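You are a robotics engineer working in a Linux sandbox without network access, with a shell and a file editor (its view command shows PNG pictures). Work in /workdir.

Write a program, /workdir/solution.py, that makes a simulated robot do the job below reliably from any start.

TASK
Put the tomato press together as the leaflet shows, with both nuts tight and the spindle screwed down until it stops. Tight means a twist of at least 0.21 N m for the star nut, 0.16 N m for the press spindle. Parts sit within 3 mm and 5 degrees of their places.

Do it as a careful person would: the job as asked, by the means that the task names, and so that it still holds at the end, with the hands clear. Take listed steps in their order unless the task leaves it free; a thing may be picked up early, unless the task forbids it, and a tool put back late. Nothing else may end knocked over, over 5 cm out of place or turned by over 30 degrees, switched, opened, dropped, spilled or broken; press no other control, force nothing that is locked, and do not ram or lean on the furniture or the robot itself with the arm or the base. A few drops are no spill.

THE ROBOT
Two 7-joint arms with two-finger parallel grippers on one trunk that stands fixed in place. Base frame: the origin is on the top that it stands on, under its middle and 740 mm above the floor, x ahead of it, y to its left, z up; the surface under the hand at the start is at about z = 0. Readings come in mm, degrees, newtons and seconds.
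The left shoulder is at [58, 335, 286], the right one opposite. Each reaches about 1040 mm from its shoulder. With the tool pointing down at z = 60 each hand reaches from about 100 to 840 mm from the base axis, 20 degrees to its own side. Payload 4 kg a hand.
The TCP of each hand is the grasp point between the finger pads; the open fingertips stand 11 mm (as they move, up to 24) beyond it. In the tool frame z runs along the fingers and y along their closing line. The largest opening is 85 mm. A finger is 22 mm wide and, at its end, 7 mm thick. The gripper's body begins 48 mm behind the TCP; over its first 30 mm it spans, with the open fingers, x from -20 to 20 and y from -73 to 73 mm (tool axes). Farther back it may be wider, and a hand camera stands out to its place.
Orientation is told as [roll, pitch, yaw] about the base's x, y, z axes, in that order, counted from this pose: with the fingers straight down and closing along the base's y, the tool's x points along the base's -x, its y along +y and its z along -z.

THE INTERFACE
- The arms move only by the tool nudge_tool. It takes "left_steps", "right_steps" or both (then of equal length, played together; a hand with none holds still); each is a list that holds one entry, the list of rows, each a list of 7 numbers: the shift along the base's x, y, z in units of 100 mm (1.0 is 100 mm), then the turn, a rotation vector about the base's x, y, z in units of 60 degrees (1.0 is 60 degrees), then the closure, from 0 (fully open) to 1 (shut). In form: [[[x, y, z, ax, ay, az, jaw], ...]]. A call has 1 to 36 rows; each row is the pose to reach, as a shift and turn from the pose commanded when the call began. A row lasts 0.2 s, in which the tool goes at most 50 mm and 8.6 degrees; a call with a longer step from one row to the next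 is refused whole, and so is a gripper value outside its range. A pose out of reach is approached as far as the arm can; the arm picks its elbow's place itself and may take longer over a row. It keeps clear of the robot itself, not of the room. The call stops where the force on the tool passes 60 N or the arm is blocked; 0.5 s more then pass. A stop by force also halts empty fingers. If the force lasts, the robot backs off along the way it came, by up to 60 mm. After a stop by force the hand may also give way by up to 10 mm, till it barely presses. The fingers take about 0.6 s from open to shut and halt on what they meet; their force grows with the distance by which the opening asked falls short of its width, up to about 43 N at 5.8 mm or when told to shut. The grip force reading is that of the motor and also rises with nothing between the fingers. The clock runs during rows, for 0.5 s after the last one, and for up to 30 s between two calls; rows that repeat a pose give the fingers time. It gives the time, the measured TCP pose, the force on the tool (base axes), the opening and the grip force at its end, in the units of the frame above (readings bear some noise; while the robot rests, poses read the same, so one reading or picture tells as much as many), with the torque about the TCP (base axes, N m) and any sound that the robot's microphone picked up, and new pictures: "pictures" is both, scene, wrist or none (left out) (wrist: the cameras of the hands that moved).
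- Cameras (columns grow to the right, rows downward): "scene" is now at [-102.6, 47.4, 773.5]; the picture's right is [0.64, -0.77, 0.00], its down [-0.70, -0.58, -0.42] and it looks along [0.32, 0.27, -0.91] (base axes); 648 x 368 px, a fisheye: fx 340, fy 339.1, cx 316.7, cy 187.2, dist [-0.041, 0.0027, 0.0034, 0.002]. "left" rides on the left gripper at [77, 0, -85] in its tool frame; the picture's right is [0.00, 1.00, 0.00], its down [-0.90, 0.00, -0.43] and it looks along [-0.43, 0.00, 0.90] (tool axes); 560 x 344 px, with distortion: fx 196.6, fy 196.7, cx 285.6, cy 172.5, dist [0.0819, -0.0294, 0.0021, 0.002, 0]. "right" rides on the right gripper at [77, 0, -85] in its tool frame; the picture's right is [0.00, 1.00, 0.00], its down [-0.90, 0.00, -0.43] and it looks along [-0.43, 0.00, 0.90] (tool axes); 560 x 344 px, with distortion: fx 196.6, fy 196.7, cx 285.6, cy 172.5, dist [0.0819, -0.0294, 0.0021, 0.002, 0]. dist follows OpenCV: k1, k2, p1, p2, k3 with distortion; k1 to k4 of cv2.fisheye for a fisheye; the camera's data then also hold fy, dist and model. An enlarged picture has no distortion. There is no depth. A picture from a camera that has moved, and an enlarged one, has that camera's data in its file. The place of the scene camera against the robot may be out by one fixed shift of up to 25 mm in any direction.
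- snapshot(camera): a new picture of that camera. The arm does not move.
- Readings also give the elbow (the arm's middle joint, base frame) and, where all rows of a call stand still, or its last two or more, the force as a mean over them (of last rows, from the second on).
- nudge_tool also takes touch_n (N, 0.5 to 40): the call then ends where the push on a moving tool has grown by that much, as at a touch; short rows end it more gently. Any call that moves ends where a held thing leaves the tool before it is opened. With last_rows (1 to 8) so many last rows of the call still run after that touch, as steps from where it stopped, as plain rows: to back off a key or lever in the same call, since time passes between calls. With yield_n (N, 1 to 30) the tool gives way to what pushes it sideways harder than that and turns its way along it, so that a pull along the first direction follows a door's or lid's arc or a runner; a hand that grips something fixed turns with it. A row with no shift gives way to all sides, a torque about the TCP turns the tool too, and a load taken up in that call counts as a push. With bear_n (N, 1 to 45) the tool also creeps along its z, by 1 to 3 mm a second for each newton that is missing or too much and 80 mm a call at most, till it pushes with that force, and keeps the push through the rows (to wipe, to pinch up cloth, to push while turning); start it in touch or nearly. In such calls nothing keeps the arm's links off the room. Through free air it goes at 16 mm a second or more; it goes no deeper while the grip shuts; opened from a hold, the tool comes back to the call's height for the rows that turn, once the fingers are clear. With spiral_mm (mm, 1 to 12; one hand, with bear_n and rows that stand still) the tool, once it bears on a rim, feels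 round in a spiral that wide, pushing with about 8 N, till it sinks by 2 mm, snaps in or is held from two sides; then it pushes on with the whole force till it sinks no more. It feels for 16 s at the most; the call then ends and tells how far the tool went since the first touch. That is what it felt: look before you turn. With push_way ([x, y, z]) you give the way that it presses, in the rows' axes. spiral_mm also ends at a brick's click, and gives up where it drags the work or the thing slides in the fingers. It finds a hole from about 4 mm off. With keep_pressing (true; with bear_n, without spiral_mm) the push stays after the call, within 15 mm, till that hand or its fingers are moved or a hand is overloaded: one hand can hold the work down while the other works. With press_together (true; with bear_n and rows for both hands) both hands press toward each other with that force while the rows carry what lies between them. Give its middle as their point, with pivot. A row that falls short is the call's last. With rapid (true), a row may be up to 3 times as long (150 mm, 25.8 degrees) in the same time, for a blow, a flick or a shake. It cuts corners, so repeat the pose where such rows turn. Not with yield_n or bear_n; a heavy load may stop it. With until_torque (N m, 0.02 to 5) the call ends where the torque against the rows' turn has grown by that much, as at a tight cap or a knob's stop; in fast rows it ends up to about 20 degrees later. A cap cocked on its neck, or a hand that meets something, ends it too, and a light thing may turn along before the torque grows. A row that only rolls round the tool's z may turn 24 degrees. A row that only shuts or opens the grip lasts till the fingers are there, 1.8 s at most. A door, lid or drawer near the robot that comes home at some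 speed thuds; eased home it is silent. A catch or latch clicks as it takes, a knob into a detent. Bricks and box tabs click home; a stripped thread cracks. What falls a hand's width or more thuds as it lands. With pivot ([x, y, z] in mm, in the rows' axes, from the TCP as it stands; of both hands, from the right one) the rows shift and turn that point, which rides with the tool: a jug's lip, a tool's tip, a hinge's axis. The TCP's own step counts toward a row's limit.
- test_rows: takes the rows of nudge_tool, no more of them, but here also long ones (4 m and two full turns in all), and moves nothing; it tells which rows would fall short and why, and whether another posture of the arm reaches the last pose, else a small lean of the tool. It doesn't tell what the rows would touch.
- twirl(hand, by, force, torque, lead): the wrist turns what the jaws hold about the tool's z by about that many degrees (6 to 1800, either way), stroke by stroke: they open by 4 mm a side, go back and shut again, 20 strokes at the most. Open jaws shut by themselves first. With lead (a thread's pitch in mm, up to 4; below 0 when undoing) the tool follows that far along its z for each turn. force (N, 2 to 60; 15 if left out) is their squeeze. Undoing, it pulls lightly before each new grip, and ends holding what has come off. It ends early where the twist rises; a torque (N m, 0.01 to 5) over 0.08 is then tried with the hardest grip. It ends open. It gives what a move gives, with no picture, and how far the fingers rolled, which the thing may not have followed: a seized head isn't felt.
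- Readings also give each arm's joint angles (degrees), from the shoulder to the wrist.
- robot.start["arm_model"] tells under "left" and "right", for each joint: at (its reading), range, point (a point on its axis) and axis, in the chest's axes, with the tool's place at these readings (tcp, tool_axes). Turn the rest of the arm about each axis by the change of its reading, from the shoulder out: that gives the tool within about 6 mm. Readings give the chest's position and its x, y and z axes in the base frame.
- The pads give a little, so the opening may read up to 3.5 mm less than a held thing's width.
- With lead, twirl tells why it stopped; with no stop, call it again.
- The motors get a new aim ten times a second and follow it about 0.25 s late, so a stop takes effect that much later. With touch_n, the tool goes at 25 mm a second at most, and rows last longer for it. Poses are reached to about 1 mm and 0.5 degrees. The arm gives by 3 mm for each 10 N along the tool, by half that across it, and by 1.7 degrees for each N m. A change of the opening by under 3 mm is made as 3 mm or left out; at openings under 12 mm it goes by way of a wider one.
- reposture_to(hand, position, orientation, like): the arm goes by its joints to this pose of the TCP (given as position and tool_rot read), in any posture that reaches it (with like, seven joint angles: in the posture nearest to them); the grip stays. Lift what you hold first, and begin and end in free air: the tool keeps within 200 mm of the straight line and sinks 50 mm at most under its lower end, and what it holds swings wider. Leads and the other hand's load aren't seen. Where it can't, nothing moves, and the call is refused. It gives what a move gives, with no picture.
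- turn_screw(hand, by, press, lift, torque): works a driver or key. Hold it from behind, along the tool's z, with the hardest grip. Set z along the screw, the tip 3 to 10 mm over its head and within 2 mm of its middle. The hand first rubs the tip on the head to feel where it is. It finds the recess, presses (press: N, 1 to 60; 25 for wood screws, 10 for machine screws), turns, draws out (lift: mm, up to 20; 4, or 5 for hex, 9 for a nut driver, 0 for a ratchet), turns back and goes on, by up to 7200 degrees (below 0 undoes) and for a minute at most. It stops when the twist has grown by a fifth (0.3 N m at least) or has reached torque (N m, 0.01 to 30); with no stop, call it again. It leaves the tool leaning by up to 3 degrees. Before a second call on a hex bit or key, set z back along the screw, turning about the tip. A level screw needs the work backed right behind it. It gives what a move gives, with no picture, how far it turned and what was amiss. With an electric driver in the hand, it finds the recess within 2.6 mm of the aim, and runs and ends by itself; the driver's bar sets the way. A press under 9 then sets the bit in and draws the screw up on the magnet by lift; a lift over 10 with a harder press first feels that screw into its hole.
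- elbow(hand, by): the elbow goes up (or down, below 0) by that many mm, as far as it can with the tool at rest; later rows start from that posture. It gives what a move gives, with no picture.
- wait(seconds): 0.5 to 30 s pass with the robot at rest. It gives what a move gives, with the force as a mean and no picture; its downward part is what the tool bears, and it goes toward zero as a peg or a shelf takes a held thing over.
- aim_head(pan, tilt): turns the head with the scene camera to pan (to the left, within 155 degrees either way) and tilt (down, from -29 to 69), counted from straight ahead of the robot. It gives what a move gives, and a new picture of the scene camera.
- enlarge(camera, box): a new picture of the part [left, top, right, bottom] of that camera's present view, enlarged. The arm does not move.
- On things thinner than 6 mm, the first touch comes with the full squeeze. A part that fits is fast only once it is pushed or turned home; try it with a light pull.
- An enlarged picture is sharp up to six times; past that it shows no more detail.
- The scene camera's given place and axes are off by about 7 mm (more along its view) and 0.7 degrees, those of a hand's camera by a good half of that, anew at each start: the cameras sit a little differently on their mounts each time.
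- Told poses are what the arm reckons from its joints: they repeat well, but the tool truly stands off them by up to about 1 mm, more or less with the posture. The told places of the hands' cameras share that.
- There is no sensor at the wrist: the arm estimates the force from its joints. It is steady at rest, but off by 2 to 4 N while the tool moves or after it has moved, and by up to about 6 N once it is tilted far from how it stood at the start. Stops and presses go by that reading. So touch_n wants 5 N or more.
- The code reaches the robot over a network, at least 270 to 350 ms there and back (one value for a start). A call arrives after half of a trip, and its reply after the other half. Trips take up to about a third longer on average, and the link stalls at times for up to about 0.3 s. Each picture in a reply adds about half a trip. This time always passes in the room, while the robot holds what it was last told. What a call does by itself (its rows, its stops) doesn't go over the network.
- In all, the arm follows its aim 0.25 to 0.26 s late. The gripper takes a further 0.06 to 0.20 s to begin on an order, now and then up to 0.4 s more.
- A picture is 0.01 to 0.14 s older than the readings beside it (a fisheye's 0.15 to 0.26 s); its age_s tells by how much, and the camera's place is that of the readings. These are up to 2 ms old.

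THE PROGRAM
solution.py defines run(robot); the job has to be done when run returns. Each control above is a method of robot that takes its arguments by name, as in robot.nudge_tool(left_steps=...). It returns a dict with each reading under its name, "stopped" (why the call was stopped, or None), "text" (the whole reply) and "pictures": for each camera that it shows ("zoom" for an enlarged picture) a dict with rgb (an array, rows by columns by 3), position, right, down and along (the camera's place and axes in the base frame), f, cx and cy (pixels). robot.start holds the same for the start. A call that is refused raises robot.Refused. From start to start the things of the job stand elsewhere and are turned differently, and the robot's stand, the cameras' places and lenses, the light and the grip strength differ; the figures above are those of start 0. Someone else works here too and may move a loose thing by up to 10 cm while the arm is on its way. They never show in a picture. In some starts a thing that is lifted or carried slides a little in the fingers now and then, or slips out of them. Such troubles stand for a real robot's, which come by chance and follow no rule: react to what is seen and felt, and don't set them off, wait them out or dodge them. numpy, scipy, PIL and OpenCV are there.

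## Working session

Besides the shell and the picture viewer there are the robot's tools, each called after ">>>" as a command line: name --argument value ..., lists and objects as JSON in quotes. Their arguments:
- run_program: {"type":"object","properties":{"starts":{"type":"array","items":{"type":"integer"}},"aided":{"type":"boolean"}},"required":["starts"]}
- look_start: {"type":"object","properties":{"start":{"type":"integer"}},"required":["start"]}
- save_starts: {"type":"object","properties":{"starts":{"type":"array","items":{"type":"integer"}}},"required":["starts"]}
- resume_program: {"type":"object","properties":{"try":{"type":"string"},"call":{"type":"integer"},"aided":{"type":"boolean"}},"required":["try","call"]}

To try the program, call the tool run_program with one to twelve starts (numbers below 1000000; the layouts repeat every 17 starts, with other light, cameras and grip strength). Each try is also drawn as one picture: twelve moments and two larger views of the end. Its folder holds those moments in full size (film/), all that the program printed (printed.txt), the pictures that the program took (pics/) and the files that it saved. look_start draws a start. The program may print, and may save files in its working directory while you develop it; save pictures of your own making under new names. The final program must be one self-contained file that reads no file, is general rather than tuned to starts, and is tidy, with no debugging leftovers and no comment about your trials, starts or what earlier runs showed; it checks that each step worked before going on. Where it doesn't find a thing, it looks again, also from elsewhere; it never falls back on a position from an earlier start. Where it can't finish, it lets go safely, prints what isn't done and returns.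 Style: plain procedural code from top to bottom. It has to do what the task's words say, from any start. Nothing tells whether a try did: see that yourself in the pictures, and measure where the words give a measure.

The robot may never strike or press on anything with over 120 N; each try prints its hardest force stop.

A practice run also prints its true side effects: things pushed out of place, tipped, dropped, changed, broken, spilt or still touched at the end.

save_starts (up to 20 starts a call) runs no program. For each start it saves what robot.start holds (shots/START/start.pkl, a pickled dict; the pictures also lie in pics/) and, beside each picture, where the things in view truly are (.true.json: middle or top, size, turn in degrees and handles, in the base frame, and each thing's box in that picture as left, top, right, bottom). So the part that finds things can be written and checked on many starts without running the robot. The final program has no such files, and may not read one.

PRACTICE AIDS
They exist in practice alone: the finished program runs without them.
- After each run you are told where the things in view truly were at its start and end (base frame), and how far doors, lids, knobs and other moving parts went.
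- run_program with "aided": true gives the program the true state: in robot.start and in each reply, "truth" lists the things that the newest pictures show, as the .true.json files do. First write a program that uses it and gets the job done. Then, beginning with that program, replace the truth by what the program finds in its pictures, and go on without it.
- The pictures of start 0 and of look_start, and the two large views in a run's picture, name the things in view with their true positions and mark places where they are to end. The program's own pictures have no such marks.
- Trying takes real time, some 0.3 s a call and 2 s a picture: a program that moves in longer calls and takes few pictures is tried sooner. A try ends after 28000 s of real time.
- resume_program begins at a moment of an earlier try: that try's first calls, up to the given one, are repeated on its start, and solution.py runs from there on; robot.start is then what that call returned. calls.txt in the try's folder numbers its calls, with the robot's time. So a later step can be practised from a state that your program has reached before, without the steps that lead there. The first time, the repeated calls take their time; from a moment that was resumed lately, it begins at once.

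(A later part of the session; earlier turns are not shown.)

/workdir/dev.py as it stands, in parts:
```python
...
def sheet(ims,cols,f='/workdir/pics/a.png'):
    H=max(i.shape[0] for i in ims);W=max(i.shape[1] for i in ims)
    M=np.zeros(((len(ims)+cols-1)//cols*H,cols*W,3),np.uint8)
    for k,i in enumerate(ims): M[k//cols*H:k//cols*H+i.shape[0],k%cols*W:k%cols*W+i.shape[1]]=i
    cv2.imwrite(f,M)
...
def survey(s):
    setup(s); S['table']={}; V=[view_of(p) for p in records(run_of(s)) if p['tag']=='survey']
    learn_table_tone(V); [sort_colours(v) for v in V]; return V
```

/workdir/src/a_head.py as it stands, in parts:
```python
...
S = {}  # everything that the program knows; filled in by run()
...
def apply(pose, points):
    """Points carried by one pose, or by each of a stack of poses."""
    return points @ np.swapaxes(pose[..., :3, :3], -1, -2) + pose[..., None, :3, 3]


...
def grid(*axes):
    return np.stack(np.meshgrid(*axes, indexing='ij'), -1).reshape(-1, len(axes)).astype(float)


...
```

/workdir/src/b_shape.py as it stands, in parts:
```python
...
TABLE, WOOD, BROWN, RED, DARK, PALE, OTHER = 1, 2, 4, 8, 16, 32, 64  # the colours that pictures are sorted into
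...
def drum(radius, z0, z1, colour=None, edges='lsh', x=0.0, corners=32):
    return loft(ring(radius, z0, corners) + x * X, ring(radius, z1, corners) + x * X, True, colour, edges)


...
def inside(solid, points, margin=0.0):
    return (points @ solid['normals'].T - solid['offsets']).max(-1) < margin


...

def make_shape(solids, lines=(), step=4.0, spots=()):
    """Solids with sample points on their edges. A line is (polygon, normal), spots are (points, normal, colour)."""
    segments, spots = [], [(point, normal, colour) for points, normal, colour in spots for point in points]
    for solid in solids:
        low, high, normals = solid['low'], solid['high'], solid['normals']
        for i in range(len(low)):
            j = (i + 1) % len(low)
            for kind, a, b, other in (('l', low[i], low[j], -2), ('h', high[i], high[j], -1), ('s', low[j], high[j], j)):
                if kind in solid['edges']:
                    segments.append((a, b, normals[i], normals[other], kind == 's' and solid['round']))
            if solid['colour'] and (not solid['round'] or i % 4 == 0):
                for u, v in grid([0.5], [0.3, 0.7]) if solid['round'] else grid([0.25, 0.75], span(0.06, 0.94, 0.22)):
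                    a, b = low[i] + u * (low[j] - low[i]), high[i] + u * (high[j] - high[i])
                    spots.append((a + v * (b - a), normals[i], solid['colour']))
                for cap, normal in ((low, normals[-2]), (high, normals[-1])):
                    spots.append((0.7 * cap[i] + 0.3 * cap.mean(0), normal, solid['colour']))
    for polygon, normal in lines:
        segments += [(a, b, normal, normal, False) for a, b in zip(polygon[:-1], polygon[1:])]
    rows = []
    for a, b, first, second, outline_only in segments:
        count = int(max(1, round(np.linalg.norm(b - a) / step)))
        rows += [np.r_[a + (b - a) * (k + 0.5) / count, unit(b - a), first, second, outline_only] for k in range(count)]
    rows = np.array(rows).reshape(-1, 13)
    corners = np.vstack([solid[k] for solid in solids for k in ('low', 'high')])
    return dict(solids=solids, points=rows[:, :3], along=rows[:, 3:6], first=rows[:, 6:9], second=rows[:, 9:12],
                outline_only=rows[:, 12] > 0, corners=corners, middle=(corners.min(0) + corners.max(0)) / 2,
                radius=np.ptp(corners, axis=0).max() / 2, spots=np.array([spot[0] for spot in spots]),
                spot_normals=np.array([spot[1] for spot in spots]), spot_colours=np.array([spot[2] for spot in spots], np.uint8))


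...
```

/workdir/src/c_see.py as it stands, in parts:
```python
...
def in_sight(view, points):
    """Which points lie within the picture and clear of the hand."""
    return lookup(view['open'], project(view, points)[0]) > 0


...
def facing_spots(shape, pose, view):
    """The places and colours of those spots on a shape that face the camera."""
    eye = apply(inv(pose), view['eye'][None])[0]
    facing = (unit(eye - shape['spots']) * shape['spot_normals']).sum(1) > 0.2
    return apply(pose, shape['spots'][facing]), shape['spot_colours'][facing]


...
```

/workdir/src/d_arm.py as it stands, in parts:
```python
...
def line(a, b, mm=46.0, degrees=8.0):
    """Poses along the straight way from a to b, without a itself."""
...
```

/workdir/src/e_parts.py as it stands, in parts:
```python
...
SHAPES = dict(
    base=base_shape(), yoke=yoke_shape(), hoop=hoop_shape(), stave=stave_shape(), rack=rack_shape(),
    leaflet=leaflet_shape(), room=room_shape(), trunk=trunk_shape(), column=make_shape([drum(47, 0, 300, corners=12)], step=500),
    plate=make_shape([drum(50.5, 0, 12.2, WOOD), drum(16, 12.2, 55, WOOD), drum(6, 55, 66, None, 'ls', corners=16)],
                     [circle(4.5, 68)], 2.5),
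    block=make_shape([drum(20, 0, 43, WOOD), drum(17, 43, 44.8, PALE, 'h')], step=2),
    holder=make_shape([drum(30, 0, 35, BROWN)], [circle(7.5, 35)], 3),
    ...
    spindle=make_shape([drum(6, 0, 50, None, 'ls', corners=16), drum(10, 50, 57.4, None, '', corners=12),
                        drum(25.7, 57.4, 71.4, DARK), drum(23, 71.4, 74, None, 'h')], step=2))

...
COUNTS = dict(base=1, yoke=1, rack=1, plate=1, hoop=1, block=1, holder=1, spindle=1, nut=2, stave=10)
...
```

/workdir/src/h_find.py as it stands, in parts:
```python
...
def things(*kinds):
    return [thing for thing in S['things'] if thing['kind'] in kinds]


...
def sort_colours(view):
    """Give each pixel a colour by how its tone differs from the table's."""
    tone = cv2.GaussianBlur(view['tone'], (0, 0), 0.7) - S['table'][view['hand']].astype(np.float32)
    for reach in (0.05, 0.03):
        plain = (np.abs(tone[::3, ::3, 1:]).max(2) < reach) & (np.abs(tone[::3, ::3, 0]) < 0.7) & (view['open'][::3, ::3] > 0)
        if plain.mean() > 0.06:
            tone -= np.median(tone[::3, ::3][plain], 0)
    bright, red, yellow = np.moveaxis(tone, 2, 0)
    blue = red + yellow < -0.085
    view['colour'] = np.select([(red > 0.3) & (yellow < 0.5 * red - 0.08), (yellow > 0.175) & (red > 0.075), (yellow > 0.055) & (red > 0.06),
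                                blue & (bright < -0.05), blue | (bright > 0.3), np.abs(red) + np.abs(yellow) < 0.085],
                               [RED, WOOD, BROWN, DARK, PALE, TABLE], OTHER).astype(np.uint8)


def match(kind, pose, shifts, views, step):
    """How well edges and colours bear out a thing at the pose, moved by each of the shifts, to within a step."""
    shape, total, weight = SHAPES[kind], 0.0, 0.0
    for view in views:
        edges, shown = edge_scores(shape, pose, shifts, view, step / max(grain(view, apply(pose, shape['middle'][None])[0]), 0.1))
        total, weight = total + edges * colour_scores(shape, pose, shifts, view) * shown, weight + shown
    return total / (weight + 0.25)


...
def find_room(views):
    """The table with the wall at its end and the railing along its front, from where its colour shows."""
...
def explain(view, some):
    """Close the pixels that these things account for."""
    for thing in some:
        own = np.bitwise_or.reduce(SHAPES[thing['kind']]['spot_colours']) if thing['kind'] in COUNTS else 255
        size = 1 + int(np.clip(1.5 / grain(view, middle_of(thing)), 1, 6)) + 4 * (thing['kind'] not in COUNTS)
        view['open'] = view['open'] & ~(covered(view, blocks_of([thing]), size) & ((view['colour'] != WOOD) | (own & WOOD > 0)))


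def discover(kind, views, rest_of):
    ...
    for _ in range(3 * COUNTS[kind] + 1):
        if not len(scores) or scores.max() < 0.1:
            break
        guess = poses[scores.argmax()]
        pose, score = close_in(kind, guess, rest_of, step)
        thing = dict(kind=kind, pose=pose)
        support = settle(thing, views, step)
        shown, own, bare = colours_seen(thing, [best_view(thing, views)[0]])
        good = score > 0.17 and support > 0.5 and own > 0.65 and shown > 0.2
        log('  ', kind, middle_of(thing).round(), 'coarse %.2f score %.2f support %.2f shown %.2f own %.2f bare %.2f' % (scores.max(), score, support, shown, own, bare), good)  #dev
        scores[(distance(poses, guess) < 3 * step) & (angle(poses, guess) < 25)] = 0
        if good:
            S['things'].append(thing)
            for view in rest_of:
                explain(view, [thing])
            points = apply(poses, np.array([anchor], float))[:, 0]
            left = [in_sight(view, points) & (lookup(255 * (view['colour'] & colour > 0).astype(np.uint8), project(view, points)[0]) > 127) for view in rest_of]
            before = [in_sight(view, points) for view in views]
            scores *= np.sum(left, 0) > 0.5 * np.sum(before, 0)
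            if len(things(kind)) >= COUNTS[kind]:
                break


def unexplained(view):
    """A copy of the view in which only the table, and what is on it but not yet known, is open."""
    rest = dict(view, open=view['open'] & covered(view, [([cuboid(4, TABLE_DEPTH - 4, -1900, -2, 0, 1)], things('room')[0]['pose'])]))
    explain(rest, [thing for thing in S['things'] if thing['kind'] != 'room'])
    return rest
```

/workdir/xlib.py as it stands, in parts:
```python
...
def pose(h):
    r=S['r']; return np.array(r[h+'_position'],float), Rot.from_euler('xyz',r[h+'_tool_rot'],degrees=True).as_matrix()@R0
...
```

```bash
cd /workdir && python3 t24.py 0 | grep -E "block"; python3 t24.py 3 | grep -E "rack"; python3 t24.py 5 | grep -E "holder"; python3 t24.py 14 | grep -E "nut"; cp pics/a.png pics/b.png;  python3 t24.py 15 | grep -E "holder|spindle|nut"; cp pics/a.png pics/c.png; python3 t24.py 16 | grep -E "stave" | tail -14; python3 - <<'E'
import cv2,numpy as np
a,b,c=[cv2.imread(f'/workdir/pics/{n}.png') for n in 'abc']
cv2.imwrite('/workdir/pics/a.png',np.vstack([np.hstack([a[:516,:840],a[516:,840:]]),np.hstack([b[516:,:840],c[516:,:840]])]))
E
```

```text
   block [232. 164.  22.] coarse 0.25 score 0.24 support 0.42 shown 0.50 own 1.00 bare 0.00 False
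0 {'block': 0} ['stave@[315, 952, 10]:[-1, -6, 7]', 'block@[234, 164, 23]:none']
   rack [582. 481.  13.] coarse 0.37 score 0.19 support 0.53 shown 1.00 own 0.50 bare 0.00 False
   rack [604. 504.  13.] coarse 0.30 score 0.14 support 0.42 shown 1.00 own 1.00 bare 0.00 False
   rack [545. 451.  13.] coarse 0.27 score 0.15 support 0.71 shown 1.00 own 0.50 bare 0.25 False
   rack [509. 407.  13.] coarse 0.25 score 0.15 support 0.43 shown 1.00 own 0.50 bare 0.25 False
3 {'rack': 0} []
   holder [343. 187.  18.] coarse 0.27 score 0.28 support 0.48 shown 1.00 own 0.67 bare 0.17 False
   holder [341. 186.  17.] coarse 0.12 score 0.16 support 0.48 shown 1.00 own 0.67 bare 0.25 False
   holder [350. 190.  17.] coarse 0.12 score 0.15 support 0.94 shown 1.00 own 1.00 bare 0.00 False
   holder [343. 183.  17.] coarse 0.11 score 0.16 support 0.48 shown 1.00 own 0.67 bare 0.25 False
5 {'holder': 0} ['stave@[300, 782, 5]:[-2, -4, 10]', 'stave@[40, 806, 5]:[2, -6, 18]']
   nut [426. 444.  11.] coarse 0.27 score 0.30 support 0.73 shown 1.00 own 1.00 bare 0.00 True
   nut [ 224. -614.   11.] coarse 0.18 score 0.16 support 0.48 shown 1.00 own 0.36 bare 0.00 False
   nut [ 224. -675.   11.] coarse 0.13 score 0.14 support 0.50 shown 1.00 own 0.57 bare 0.00 False
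14 {'nut': 1} []
   holder [221.  63.  18.] coarse 0.12 score 0.13 support 0.29 shown 1.00 own 0.25 bare 0.12 False
   spindle [222.  69.  41.] coarse 0.33 score 0.27 support 0.71 shown 0.00 own 0.00 bare 0.00 False
   spindle [ 56. -66.  18.] coarse 0.18 score 0.18 support 0.58 shown 0.43 own 0.00 bare 1.00 False
   spindle [ 66. -67.  18.] coarse 0.16 score 0.16 support 0.48 shown 0.43 own 0.33 bare 0.67 False
   spindle [ 59. -25.  18.] coarse 0.15 score 0.17 support 0.52 shown 0.50 own 0.38 bare 0.62 False
   nut [ 79. -44.  11.] coarse 0.32 score 0.35 support 0.86 shown 1.00 own 0.83 bare 0.17 True
   nut [274. -39.  11.] coarse 0.32 score 0.32 support 0.78 shown 1.00 own 1.00 bare 0.00 True
15 {'holder': 0, 'spindle': 0} []
   stave [470. 505.   5.] coarse 0.33 score 0.28 support 0.39 shown 0.00 own 0.00 bare 0.00 False
   stave [542. 465.  50.] coarse 0.33 score 0.32 support 0.29 shown 0.00 own 0.00 bare 0.00 False
   stave [577. 595.  30.] coarse 0.32 score 0.26 support 0.54 shown 0.86 own 0.17 bare 0.00 False
   stave [487. 522.   5.] coarse 0.30 score 0.20 support 1.00 shown 0.00 own 0.00 bare 0.00 False
   stave [538. 568.   5.] coarse 0.30 score 0.23 support 0.88 shown 0.00 own 0.00 bare 0.00 False
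   stave [569. 510.   5.] coarse 0.30 score 0.26 support 0.54 shown 0.10 own 0.00 bare 0.00 False
   stave [575. 600.   5.] coarse 0.29 score 0.27 support 0.00 shown 0.00 own 0.00 bare 0.00 False
   stave [557. 452.  50.] coarse 0.28 score 0.20 support 0.32 shown 0.00 own 0.00 bare 0.00 False
   stave [525. 568.  17.] coarse 0.28 score 0.24 support 0.44 shown 0.15 own 0.00 bare 0.00 False
   stave [491. 496.   5.] coarse 0.28 score 0.25 support 0.00 shown 0.00 own 0.00 bare 0.00 False
   stave [574. 514.   5.] coarse 0.28 score 0.27 support 0.95 shown 0.00 own 0.00 bare 0.00 False
   stave [497. 533.   5.] coarse 0.27 score 0.21 support 1.00 shown 0.00 own 0.00 bare 0.00 False
   stave [559. 454.  50.] coarse 0.27 score 0.19 support 0.31 shown 0.00 own 0.00 bare 0.00 False
16 {'stave': 8} ['stave@[566, 438, 50]:[83, -88, -45]', 'stave@[473, 579, 50]:[-54, -62, -45]']
```

View /workdir/pics/a.png

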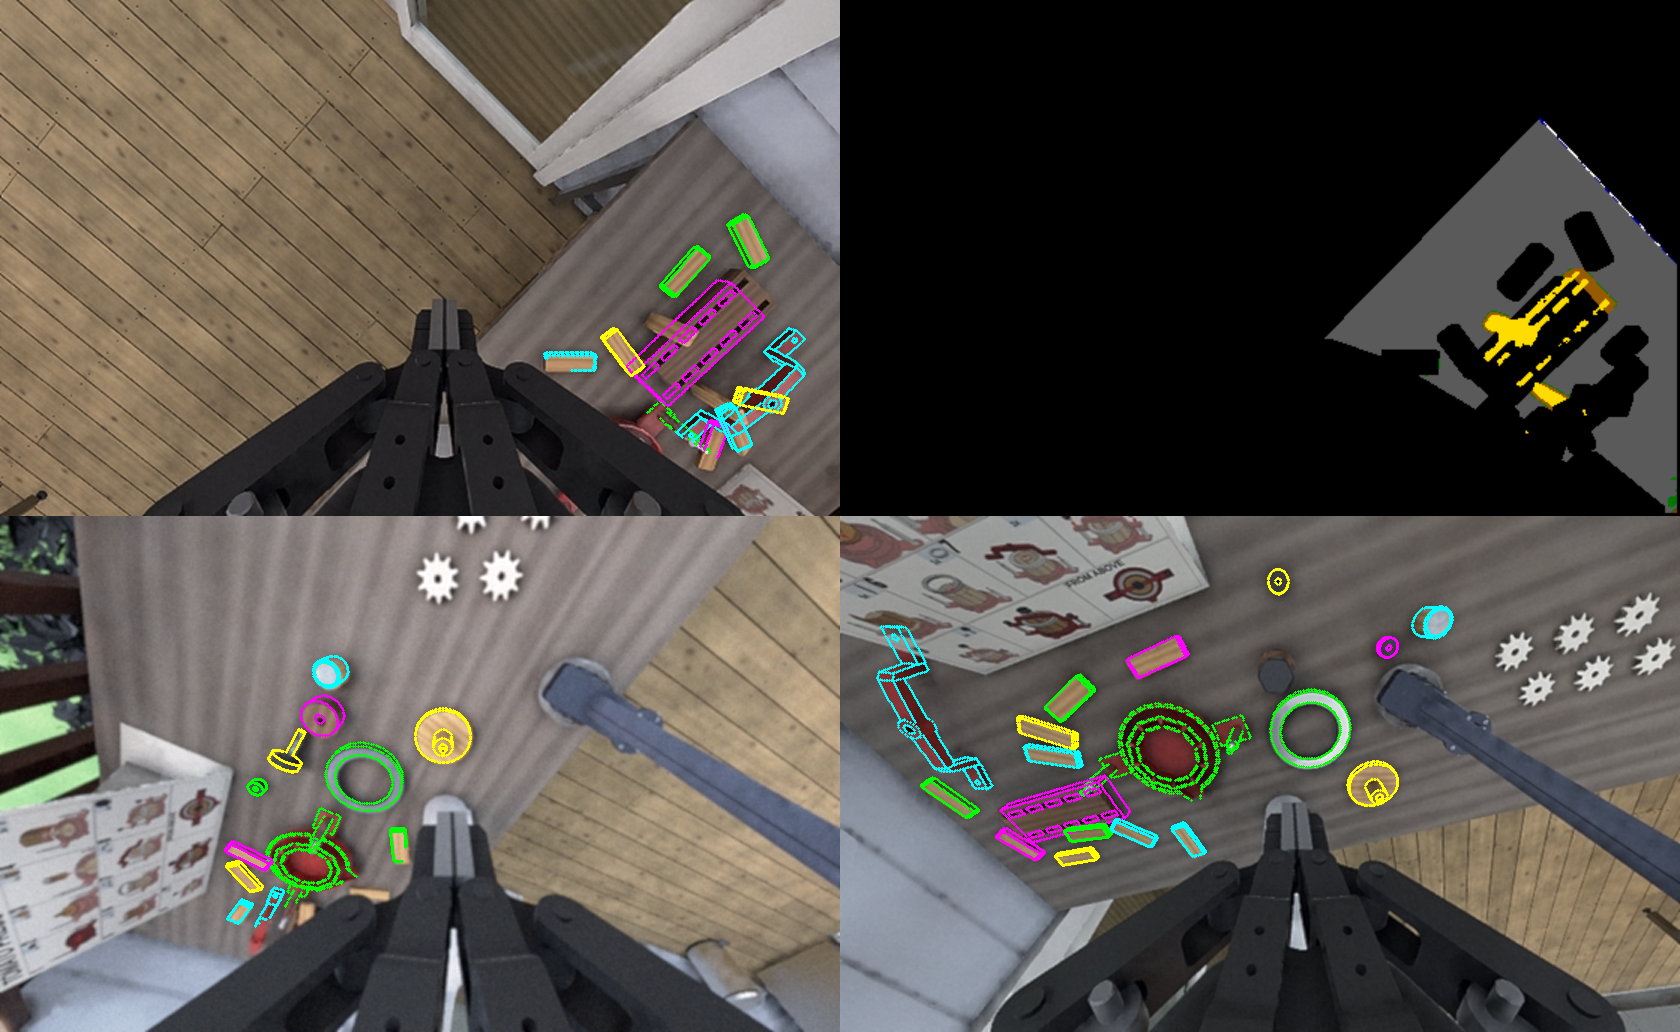

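```bash
cd /workdir && cat > t25.py <<'E'
from dev import *
import dev
ims=[]
for s in (0,2,3,5,7,9,10,12,13,14,15,16):
    V=survey(s); v=V[-4]
    tone = cv2.GaussianBlur(v['tone'], (0, 0), 0.7) - S['table']['left'].astype(np.float32)
    tone-=np.median(tone[(v['colour']==TABLE)&(v['open']>0)],0)
    room=find_room(V); S['things']=[room]; o=unexplained(v)['open']>0
    m=o&((v['colour']==WOOD)|(v['colour']==BROWN))
    im=np.zeros((300,300,3),'u1'); t=tone[m]
    im[((0.9-t[:,0])*150).astype(int).clip(0,299),(t[:,2]*400).astype(int).clip(0,299)]=v['rgb'][m][:,::-1]
    for b in (.6,.3,0,-.3,-.6): cv2.line(im,(0,int((0.9-b)*150)),(8 if b else 300,int((0.9-b)*150)),(0,255,0))
    for y in (.1,.2,.3,.4): cv2.line(im,(int(y*400),0),(int(y*400),8),(0,255,0))
    ims.append(np.hstack([im,v['rgb'][:300,130:430,::-1]]))
sheet(ims,3)
E
python3 t25.py
```

```text
(no output)
```

View /workdir/pics/a.png

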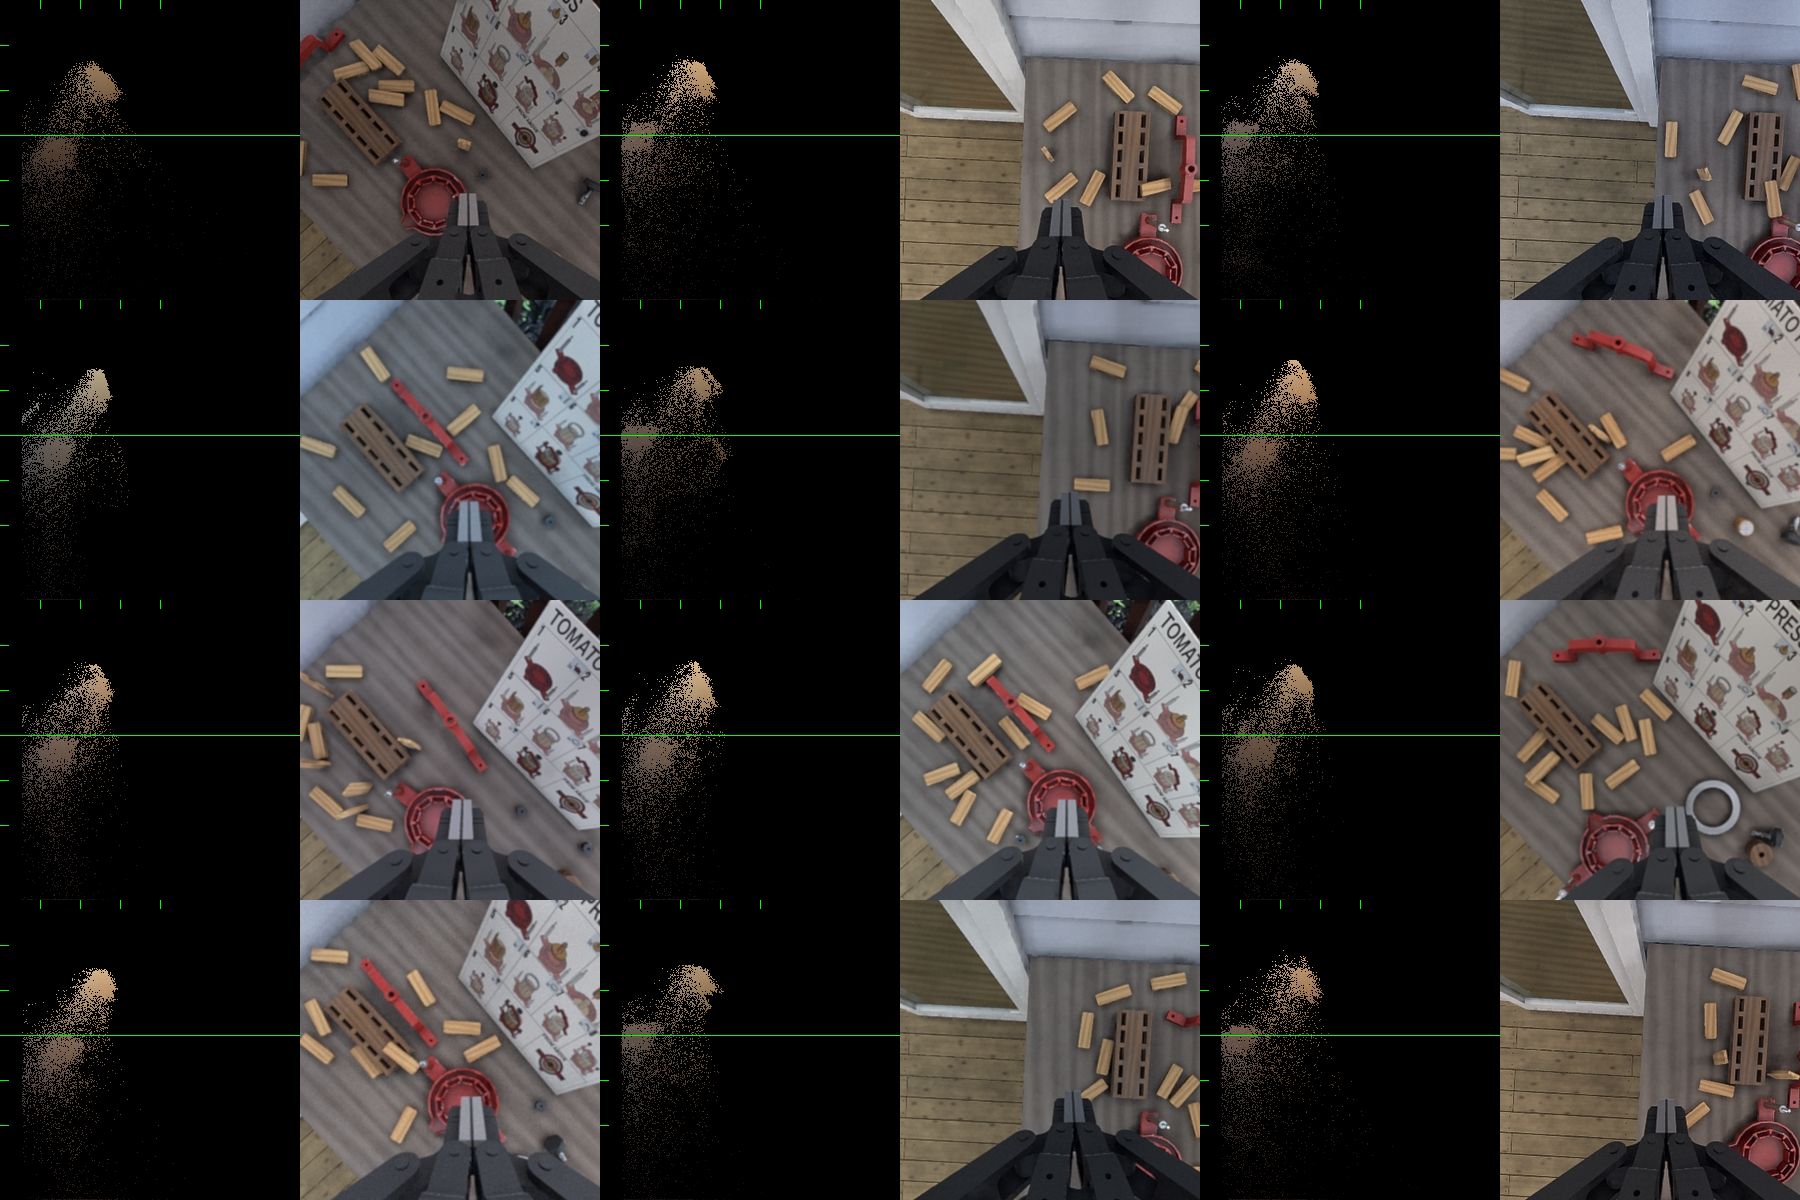

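```bash
cd /workdir && python3 - <<'E'
s=open('src/b_shape.py').read()
a=s.index("            if solid['colour'] and (not"); b=s.index("    for polygon, normal in lines:")
s=s[:a]+"        spots += face_spots(solid) if solid['colour'] else []\n"+s[b:]
s=s.replace('''def make_shape(''','''def face_spots(solid):
    """Points on a solid's faces, well within their edges, each with its normal and colour."""
    low, high, normals = solid['low'], solid['high'], solid['normals']
    faces = [([low[i - 1], low[i], high[i], high[i - 1]], normals[i - 1]) for i in range(0, len(low), 3 if solid['round'] else 1)]
    spots = []
    for cap, normal in ((low, normals[-2]), (high, normals[-1])):
        if len(cap) == 4:
            faces.append((cap, normal))
        else:
            spots += [(0.65 * corner + 0.35 * cap.mean(0), normal) for corner in cap[::1 + len(cap) // 16]]
    for (a, b, c, d), normal in faces:
        counts = [int(np.clip(np.linalg.norm(side) / 14, 1, 7)) for side in (b - a, d - a)]
        for u, v in grid(*[(np.arange(count) + 0.5) / count for count in counts]):
            spots.append(((1 - v) * (a + u * (b - a)) + v * (d + u * (c - d)), normal))
    return [(point, normal, solid['colour']) for point, normal in spots]


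def make_shape(''')
s=s.replace("    for polygon, normal in lines:\n        segments","    spots = [spot for spot in spots if not any(inside(solid, spot[0] + spot[1]) for solid in solids)]\n    for polygon, normal in lines:\n        segments")
s=s.replace("\n\n\n\n","\n\n\n")
open('src/b_shape.py','w').write(s)
s=open('src/e_parts.py').read()
s=s.replace("drum(23, 71.4, 74, None, 'h')","drum(23, 71.4, 74, DARK, 'h')")
s=s.replace("drum(17, 43, 44.8, PALE, 'h')","drum(17, 43, 44.8, PALE | DARK, 'h')")
open('src/e_parts.py','w').write(s)
s=open('src/c_see.py').read()
s=s.replace('''    return apply(pose, shape['spots'][facing]), shape['spot_colours'][facing]''','''    shaded = (shape['spot_colours'] == WOOD) & (shape['spot_normals'] @ pose[2, :3] < 0.5)
    return apply(pose, shape['spots'][facing]), (shape['spot_colours'] | np.uint8(BROWN) * shaded)[facing]''')
open('src/c_see.py','w').write(s)
s=open('src/h_find.py').read()
s=s.replace("(yellow > 0.175) & (red > 0.075), ","(yellow + 0.25 * bright > 0.185) & (bright > -0.55) & (red > 0.06),\n                                ")
s=s.replace("good = score > 0.17 and support > 0.5 and own > 0.65 and shown > 0.2","good = score > 0.15 and support > 0.35 and support * own > 0.36 and own > 0.65 and shown > 0.2")
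open('src/h_find.py','w').write(s)
E
python3 - <<'E'
import sys; sys.path.insert(0,'/workdir')
from dev import *
print({k:(len(v['spots']),len(v['points'])) for k,v in SHAPES.items()})
E
(python3 t24.py 0 1 2 3 4 5 6 7 8 > /tmp/a.txt &  python3 t24.py 9 10 11 12 13 14 15 16 > /tmp/b.txt; wait; cat /tmp/a.txt /tmp/b.txt)
```

```text
{'base': (32, 1550), 'yoke': (118, 1016), 'hoop': (20, 480), 'stave': (36, 288), 'rack': (110, 604), 'leaflet': (20, 180), 'room': (0, 231), 'trunk': (0, 74), 'column': (0, 36), 'plate': (76, 1120), 'block': (63, 896), 'holder': (44, 528), 'nut': (33, 540), 'spindle': (43, 896)}
0 {} []
1 {} ['stave@[716, 390, 14]:[5, 2, -9]']
2 {} []
3 {} []
4 {'nut': 1} ['stave@[419, 399, 30]:[-3, 3, -13]', 'nut@[421, 136, 11]:[-169, -105, 0]']
5 {'spindle': 0} ['stave@[40, 806, 5]:[2, -6, 18]']
6 {} ['stave@[32, 511, 5]:[-1, -9, 0]']
7 {} []
8 {'stave': 9} ['stave@[310, 771, 5]:[4, -31, 11]', 'stave@[101, 465, 5]:[7, -13, 10]']
9 {} ['stave@[107, 921, 11]:[-2, -7, 9]']
10 {'stave': 9} ['stave@[279, 1082, 5]:[-3, -11, 10]', 'stave@[113, 797, 50]:[-52, -37, 0]']
11 {} ['stave@[313, 892, 12]:[-3, -4, 9]']
12 {'nut': 1, 'stave': 9} ['stave@[576, 794, 5]:[-178, 50, 0]', 'nut@[52, 445, 11]:[72, 135, 0]']
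13 {} ['stave@[53, 858, 5]:[4, -10, 15]', 'stave@[303, 858, 5]:[5, -8, 0]']
14 {'nut': 1} []
15 {'holder': 0} []
16 {'spindle': 0} ['stave@[566, 438, 50]:[-8, 14, 0]']
```

```bash
cd /workdir && python3 t24.py 5 | grep -E "spindle"; cp pics/a.png pics/b.png; python3 t24.py 16 | grep -E "spindle"; cp pics/a.png pics/c.png; python3 t24.py 4 | grep -E "nut"; cp pics/a.png pics/d.png; python3 t24.py 12 | grep -E "stave" | tail -5; python3 - <<'E'
import cv2,numpy as np
a,b,c,d=[cv2.imread(f'/workdir/pics/{n}.png') for n in 'abcd']
cv2.imwrite('/workdir/pics/a.png',np.vstack([np.hstack([a[:516,:840],d[516:,:840]]),np.hstack([b[516:,:840],c[516:,:840]])]))
E
```

```text
   spindle [ 94. 220.  18.] coarse 0.20 score 0.20 support 0.64 shown 1.00 own 0.60 bare 0.40 False
   spindle [ 96. 232.  18.] coarse 0.15 score 0.13 support 0.44 shown 1.00 own 0.85 bare 0.15 False
   spindle [ 43. 199.  18.] coarse 0.14 score 0.14 support 0.45 shown 0.95 own 0.79 bare 0.21 False
   spindle [ 97. 232.  18.] coarse 0.13 score 0.13 support 0.43 shown 1.00 own 0.85 bare 0.15 False
5 {'spindle': 0} ['stave@[40, 806, 5]:[2, -6, 18]']
   spindle [100.  20.  18.] coarse 0.23 score 0.25 support 0.39 shown 1.00 own 0.60 bare 0.40 False
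   spindle [96. 23. 18.] coarse 0.17 score 0.21 support 0.56 shown 1.00 own 0.60 bare 0.40 False
   spindle [114.  12.  18.] coarse 0.16 score 0.16 support 0.49 shown 1.00 own 0.40 bare 0.60 False
   spindle [104.   6.  18.] coarse 0.15 score 0.19 support 0.45 shown 1.00 own 0.30 bare 0.70 False
16 {'spindle': 0} ['stave@[566, 438, 50]:[-8, 14, 0]']
   nut [421. 134.  11.] coarse 0.26 score 0.24 support 0.50 shown 0.93 own 0.71 bare 0.29 False
   nut [252.  31.  11.] coarse 0.22 score 0.22 support 0.82 shown 0.92 own 1.00 bare 0.00 True
4 {'nut': 1} ['stave@[419, 399, 30]:[-3, 3, -13]', 'nut@[421, 136, 11]:[-169, -105, 0]']
   stave [ 252. 1088.    5.] coarse 0.49 score 0.40 support 0.64 shown 1.00 own 1.00 bare 0.00 True
   stave [398. 844.   5.] coarse 0.48 score 0.46 support 0.78 shown 0.50 own 1.00 bare 0.00 True
   stave [ 361. 1004.   17.] coarse 0.47 score 0.40 support 0.76 shown 1.00 own 1.00 bare 0.00 True
   stave [ 222. -376.   50.] coarse 0.20 score 0.15 support 0.45 shown 0.75 own 0.94 bare 0.06 False
12 {'nut': 1, 'stave': 9} ['stave@[576, 794, 5]:[-178, 50, 0]', 'nut@[52, 445, 11]:[72, 135, 0]']
```

View /workdir/pics/a.png

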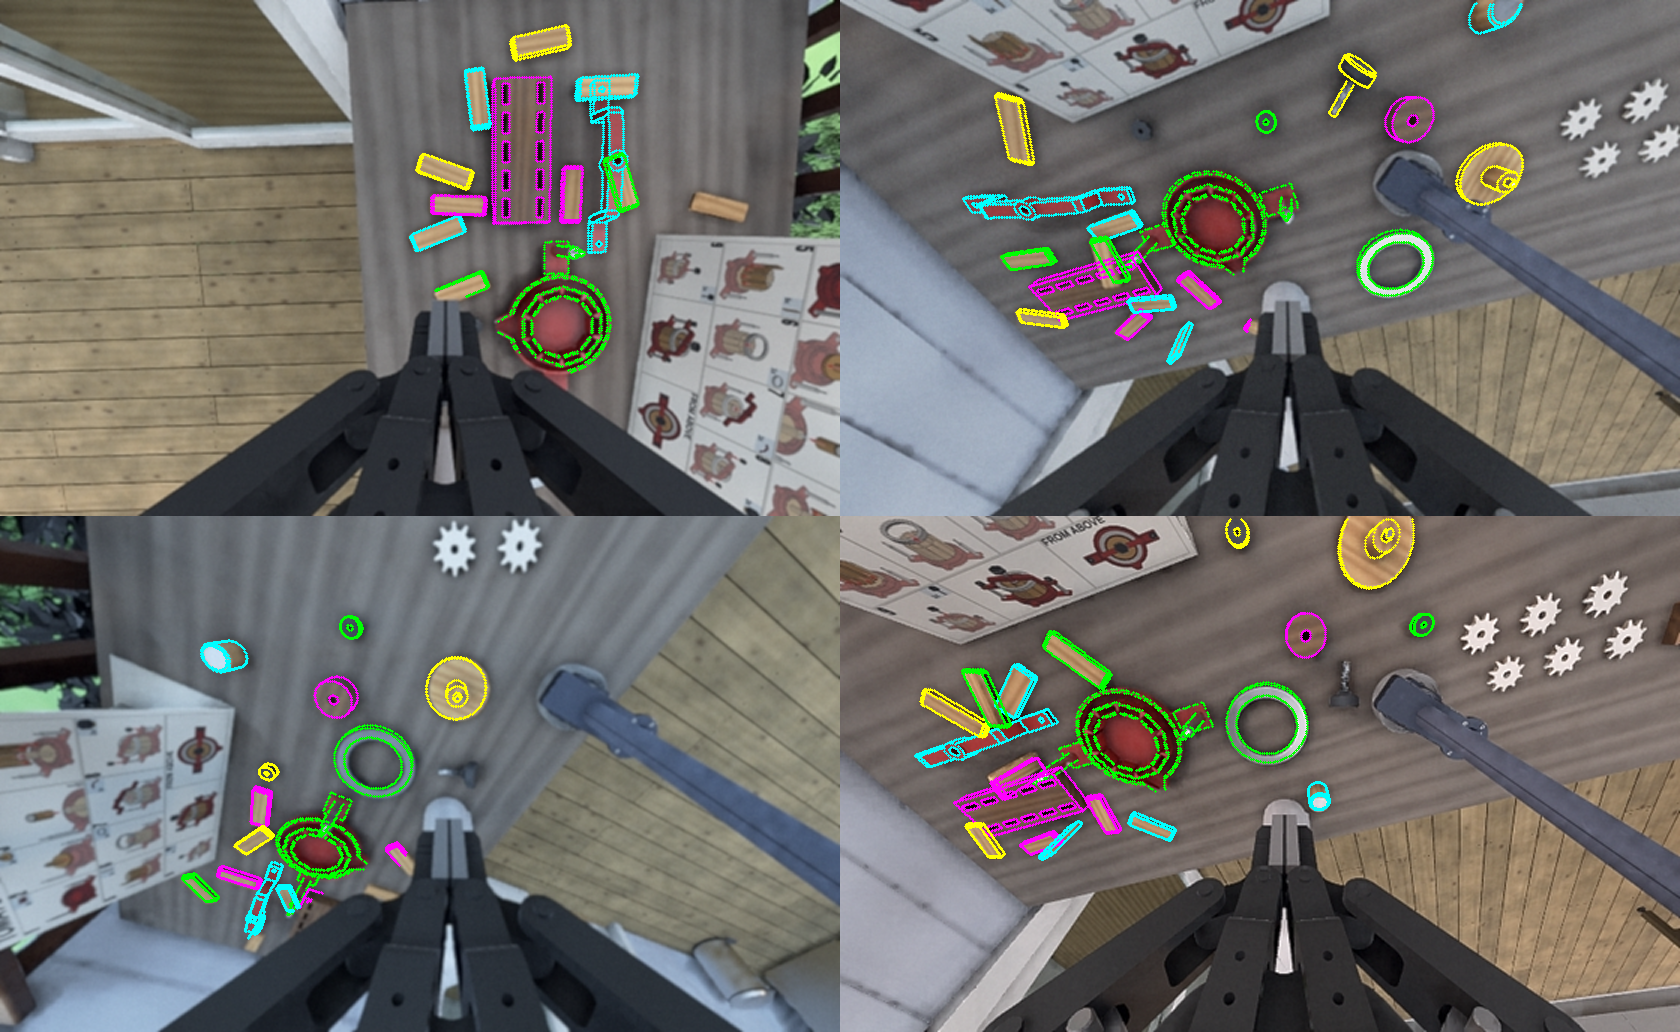

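```bash
cd /workdir && python3 - <<'E'
s=open('src/h_find.py').read()
a=s.index("    bright, red, yellow = np.moveaxis(tone, 2, 0)"); b=s.index("def match(")
s=s[:a]+'''    bright, red, yellow = np.moveaxis(tone, 2, 0)
    grey = np.abs(red) + np.abs(yellow) < 0.085
    weight = (grey & (view['open'] > 0) & (np.abs(bright) < 0.5))[::4, ::4].astype(np.float32)
    around = cv2.GaussianBlur(weight * bright[::4, ::4], (0, 0), 12) / (cv2.GaussianBlur(weight, (0, 0), 12) + 0.05)
    bright = bright - cv2.resize(around, bright.shape[::-1])
    blue = red + yellow < -0.085
    wood = (yellow + 0.25 * bright > 0.185) & (bright > -0.55) & (red > 0.06)
    view['colour'] = np.select([(red > 0.3) & (yellow < 0.5 * red - 0.08), wood, (yellow > 0.055) & (red > 0.06),
                                (blue & (bright < -0.05)) | ((red + yellow < 0.03) & (bright < -0.3)), blue | (bright > 0.3), grey],
                               [RED, WOOD, BROWN, DARK, PALE, TABLE], OTHER).astype(np.uint8)


'''+s[b:]
a=s.index("            for view in rest_of:\n                explain"); b=s.index("            if len(things(kind)) >= COUNTS")
s=s[:a]+'''            points = apply(poses, np.array([anchor], float))[:, 0]
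            before = np.sum([in_sight(view, points) for view in rest_of], 0)
            for view in rest_of:
                explain(view, [thing])
            scores *= np.sum([in_sight(view, points) for view in rest_of], 0) > 0.5 * before
'''+s[b:]
s=s.replace("support * own > 0.36","support * own > 0.33")
open('src/h_find.py','w').write(s)
E
(python3 t24.py 0 1 2 3 4 5 6 7 8 > /tmp/a.txt &  python3 t24.py 9 10 11 12 13 14 15 16 > /tmp/b.txt; wait; cat /tmp/a.txt /tmp/b.txt)
```

```text
0 {} []
1 {} ['stave@[706, 415, 5]:[-12, 6, 12]', 'stave@[716, 390, 14]:[5, 2, -9]']
2 {} []
3 {'stave': 8} ['stave@[417, 697, 5]:[152, -87, 0]', 'stave@[414, 568, 50]:[-58, -76, -45]', 'nut@[477, 104, 11]:[-282, 156, 0]']
4 {} ['stave@[225, 513, 50]:[92, -30, -45]', 'stave@[50, 437, 5]:[184, -42, 0]', 'nut@[421, 136, 11]:[168, -228, 0]']
5 {} ['stave@[40, 806, 5]:[2, -6, 18]']
6 {} ['stave@[32, 511, 5]:[-1, -9, 0]']
7 {} []
8 {'stave': 9} ['stave@[310, 771, 5]:[4, -31, 11]', 'stave@[101, 465, 5]:[7, -13, 10]']
9 {} ['stave@[107, 921, 11]:[-2, -7, 9]']
10 {'stave': 9} ['stave@[279, 1082, 5]:[-3, -11, 10]', 'stave@[113, 797, 50]:[-52, -37, 0]']
11 {} ['stave@[313, 892, 12]:[-3, -4, 9]']
12 {} ['stave@[576, 794, 5]:[-178, 50, 0]', 'nut@[52, 445, 11]:[72, 135, 0]']
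13 {} ['stave@[247, 735, 5]:[3, -12, 0]', 'stave@[53, 858, 5]:[4, -10, 15]', 'stave@[303, 858, 5]:[5, -8, 0]']
14 {'nut': 1} []
15 {'holder': 0} []
16 {} ['stave@[566, 438, 50]:[-4, 34, -45]']
```

```bash
cd /workdir && python3 t24.py 3 | grep -E "nut|stave"; cp pics/a.png pics/b.png; python3 t24.py 4 | grep -E "nut|stave" | tail -14; cp pics/a.png pics/c.png;  python3 t24.py 12 | grep -E "stave" | tail -3; python3 - <<'E'
import cv2,numpy as np
a,b,c=[cv2.imread(f'/workdir/pics/{n}.png') for n in 'abc']
cv2.imwrite('/workdir/pics/a.png',np.vstack([np.hstack([b[:516,:840],b[516:,840:]]),np.hstack([c[:516,:840],a[516:,840:]])]))
E
```

```text
   nut [195. 260.  11.] coarse 0.41 score 0.39 support 0.90 shown 1.00 own 1.00 bare 0.00 True
   nut [ 731. -208.   11.] coarse 0.40 score 0.27 support 0.75 shown 0.88 own 1.00 bare 0.00 True
   stave [569. 610.   5.] coarse 0.55 score 0.47 support 0.78 shown 1.00 own 1.00 bare 0.00 True
   stave [515. 386.  35.] coarse 0.54 score 0.47 support 0.81 shown 1.00 own 1.00 bare 0.00 True
   stave [584. 194.   5.] coarse 0.52 score 0.44 support 0.87 shown 1.00 own 1.00 bare 0.00 True
   stave [729. 264.   5.] coarse 0.50 score 0.41 support 0.57 shown 1.00 own 1.00 bare 0.00 True
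   stave [609. 398.   5.] coarse 0.50 score 0.41 support 0.66 shown 1.00 own 1.00 bare 0.00 True
   stave [808. 573.   5.] coarse 0.48 score 0.37 support 0.88 shown 1.00 own 1.00 bare 0.00 True
   stave [715. 642.   5.] coarse 0.46 score 0.39 support 0.77 shown 1.00 own 1.00 bare 0.00 True
   stave [599. 220.  50.] coarse 0.22 score 0.00 support 0.46 shown 1.00 own 0.50 bare 0.50 False
   stave [356. 492.   5.] coarse 0.22 score 0.15 support 0.90 shown 0.75 own 1.00 bare 0.00 True
   stave [541. 361.   5.] coarse 0.19 score 0.00 support 0.57 shown 0.83 own 0.10 bare 0.50 False
   stave [601. 195.  50.] coarse 0.19 score 0.00 support 0.36 shown 1.00 own 0.67 bare 0.33 False
   stave [532. 610.  31.] coarse 0.18 score 0.00 support 0.38 shown 1.00 own 0.33 bare 0.58 False
   stave [778. 546.  50.] coarse 0.18 score 0.00 support 0.32 shown 1.00 own 0.83 bare 0.00 False
   stave [552. 380.   5.] coarse 0.16 score 0.00 support 0.41 shown 0.67 own 0.50 bare 0.12 False
   stave [536. 370.  50.] coarse 0.16 score 0.01 support 0.51 shown 1.00 own 0.72 bare 0.06 False
   stave [547. 611.  50.] coarse 0.16 score 0.00 support 0.26 shown 1.00 own 0.39 bare 0.56 False
   stave [780. 541.  50.] coarse 0.15 score 0.00 support 0.29 shown 1.00 own 0.44 bare 0.56 False
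   stave [534. 585.  50.] coarse 0.14 score 0.00 support 0.41 shown 1.00 own 0.78 bare 0.06 False
   stave [782. 594.   5.] coarse 0.14 score 0.04 support 0.32 shown 1.00 own 0.00 bare 0.83 False
   stave [758. 587.  31.] coarse 0.13 score 0.04 support 0.35 shown 1.00 own 0.00 bare 0.83 False
   stave [513. 620.   5.] coarse 0.13 score 0.00 support 0.28 shown 1.00 own 0.11 bare 0.78 False
   stave [544. 355.  31.] coarse 0.13 score 0.00 support 0.47 shown 0.83 own 0.40 bare 0.20 False
   stave [562. 614.  50.] coarse 0.12 score 0.00 support 0.19 shown 1.00 own 0.50 bare 0.39 False
   stave [588. 235.   5.] coarse 0.12 score 0.03 support 0.53 shown 1.00 own 0.00 bare 1.00 False
   stave [533. 585.  50.] coarse 0.12 score 0.00 support 0.48 shown 0.67 own 1.00 bare 0.00 False
   stave [529. 605.  31.] coarse 0.12 score 0.01 support 0.30 shown 1.00 own 0.33 bare 0.67 False
   stave [697. 327.   5.] coarse 0.12 score 0.00 support 0.23 shown 1.00 own 0.15 bare 0.46 False
   stave [607. 429.  18.] coarse 0.12 score 0.00 support 0.51 shown 1.00 own 0.33 bare 0.00 False
   stave [781. 528.   5.] coarse 0.12 score 0.00 support 0.42 shown 1.00 own 0.50 bare 0.33 False
   stave [608. 406.  50.] coarse 0.11 score 0.00 support 0.41 shown 1.00 own 0.39 bare 0.39 False
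   stave [611. 212.  50.] coarse 0.10 score 0.00 support 0.36 shown 0.67 own 0.33 bare 0.67 False
3 {'stave': 8} ['stave@[417, 697, 5]:[152, -87, 0]', 'stave@[414, 568, 50]:[-58, -76, -45]', 'nut@[477, 104, 11]:[-282, 156, 0]']
   stave [531. 646.   5.] coarse 0.51 score 0.42 support 0.75 shown 1.00 own 1.00 bare 0.00 True
   stave [570. 487.   5.] coarse 0.50 score 0.43 support 0.75 shown 1.00 own 1.00 bare 0.00 True
   stave [234. 395.   5.] coarse 0.50 score 0.40 support 0.55 shown 1.00 own 1.00 bare 0.00 True
   stave [317. 483.   5.] coarse 0.49 score 0.46 support 0.77 shown 1.00 own 1.00 bare 0.00 True
   stave [605. 235.   5.] coarse 0.46 score 0.37 support 0.72 shown 1.00 own 1.00 bare 0.00 True
   stave [417. 402.  31.] coarse 0.42 score 0.34 support 0.67 shown 0.92 own 1.00 bare 0.00 True
   stave [419. 476.  16.] coarse 0.24 score 0.10 support 0.77 shown 0.00 own 0.00 bare 0.00 False
   stave [423. 482.   5.] coarse 0.22 score 0.11 support 0.78 shown 0.00 own 0.00 bare 0.00 False
   stave [ 316. -489.    5.] coarse 0.21 score 0.19 support 0.34 shown 0.75 own 1.00 bare 0.00 False
   stave [714. -98.   5.] coarse 0.20 score 0.14 support 0.00 shown 0.35 own 0.00 bare 0.00 False
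   stave [ 327. -465.   30.] coarse 0.20 score 0.19 support 0.43 shown 0.67 own 1.00 bare 0.00 True
   stave [ 359. -487.   18.] coarse 0.20 score 0.00 support 0.05 shown 0.67 own 1.00 bare 0.00 False
   stave [ 445. -352.   18.] coarse 0.20 score 0.18 support 0.40 shown 0.67 own 1.00 bare 0.00 True
4 {} ['stave@[225, 513, 50]:[92, -30, -45]', 'stave@[50, 437, 5]:[184, -42, 0]', 'nut@[421, 136, 11]:[168, -228, 0]']
   stave [ 222. -376.   50.] coarse 0.20 score 0.15 support 0.45 shown 0.75 own 0.94 bare 0.06 False
   stave [ 222. -387.   50.] coarse 0.20 score 0.16 support 0.44 shown 0.75 own 0.83 bare 0.11 True
12 {} ['stave@[576, 794, 5]:[-178, 50, 0]', 'nut@[52, 445, 11]:[72, 135, 0]']
```

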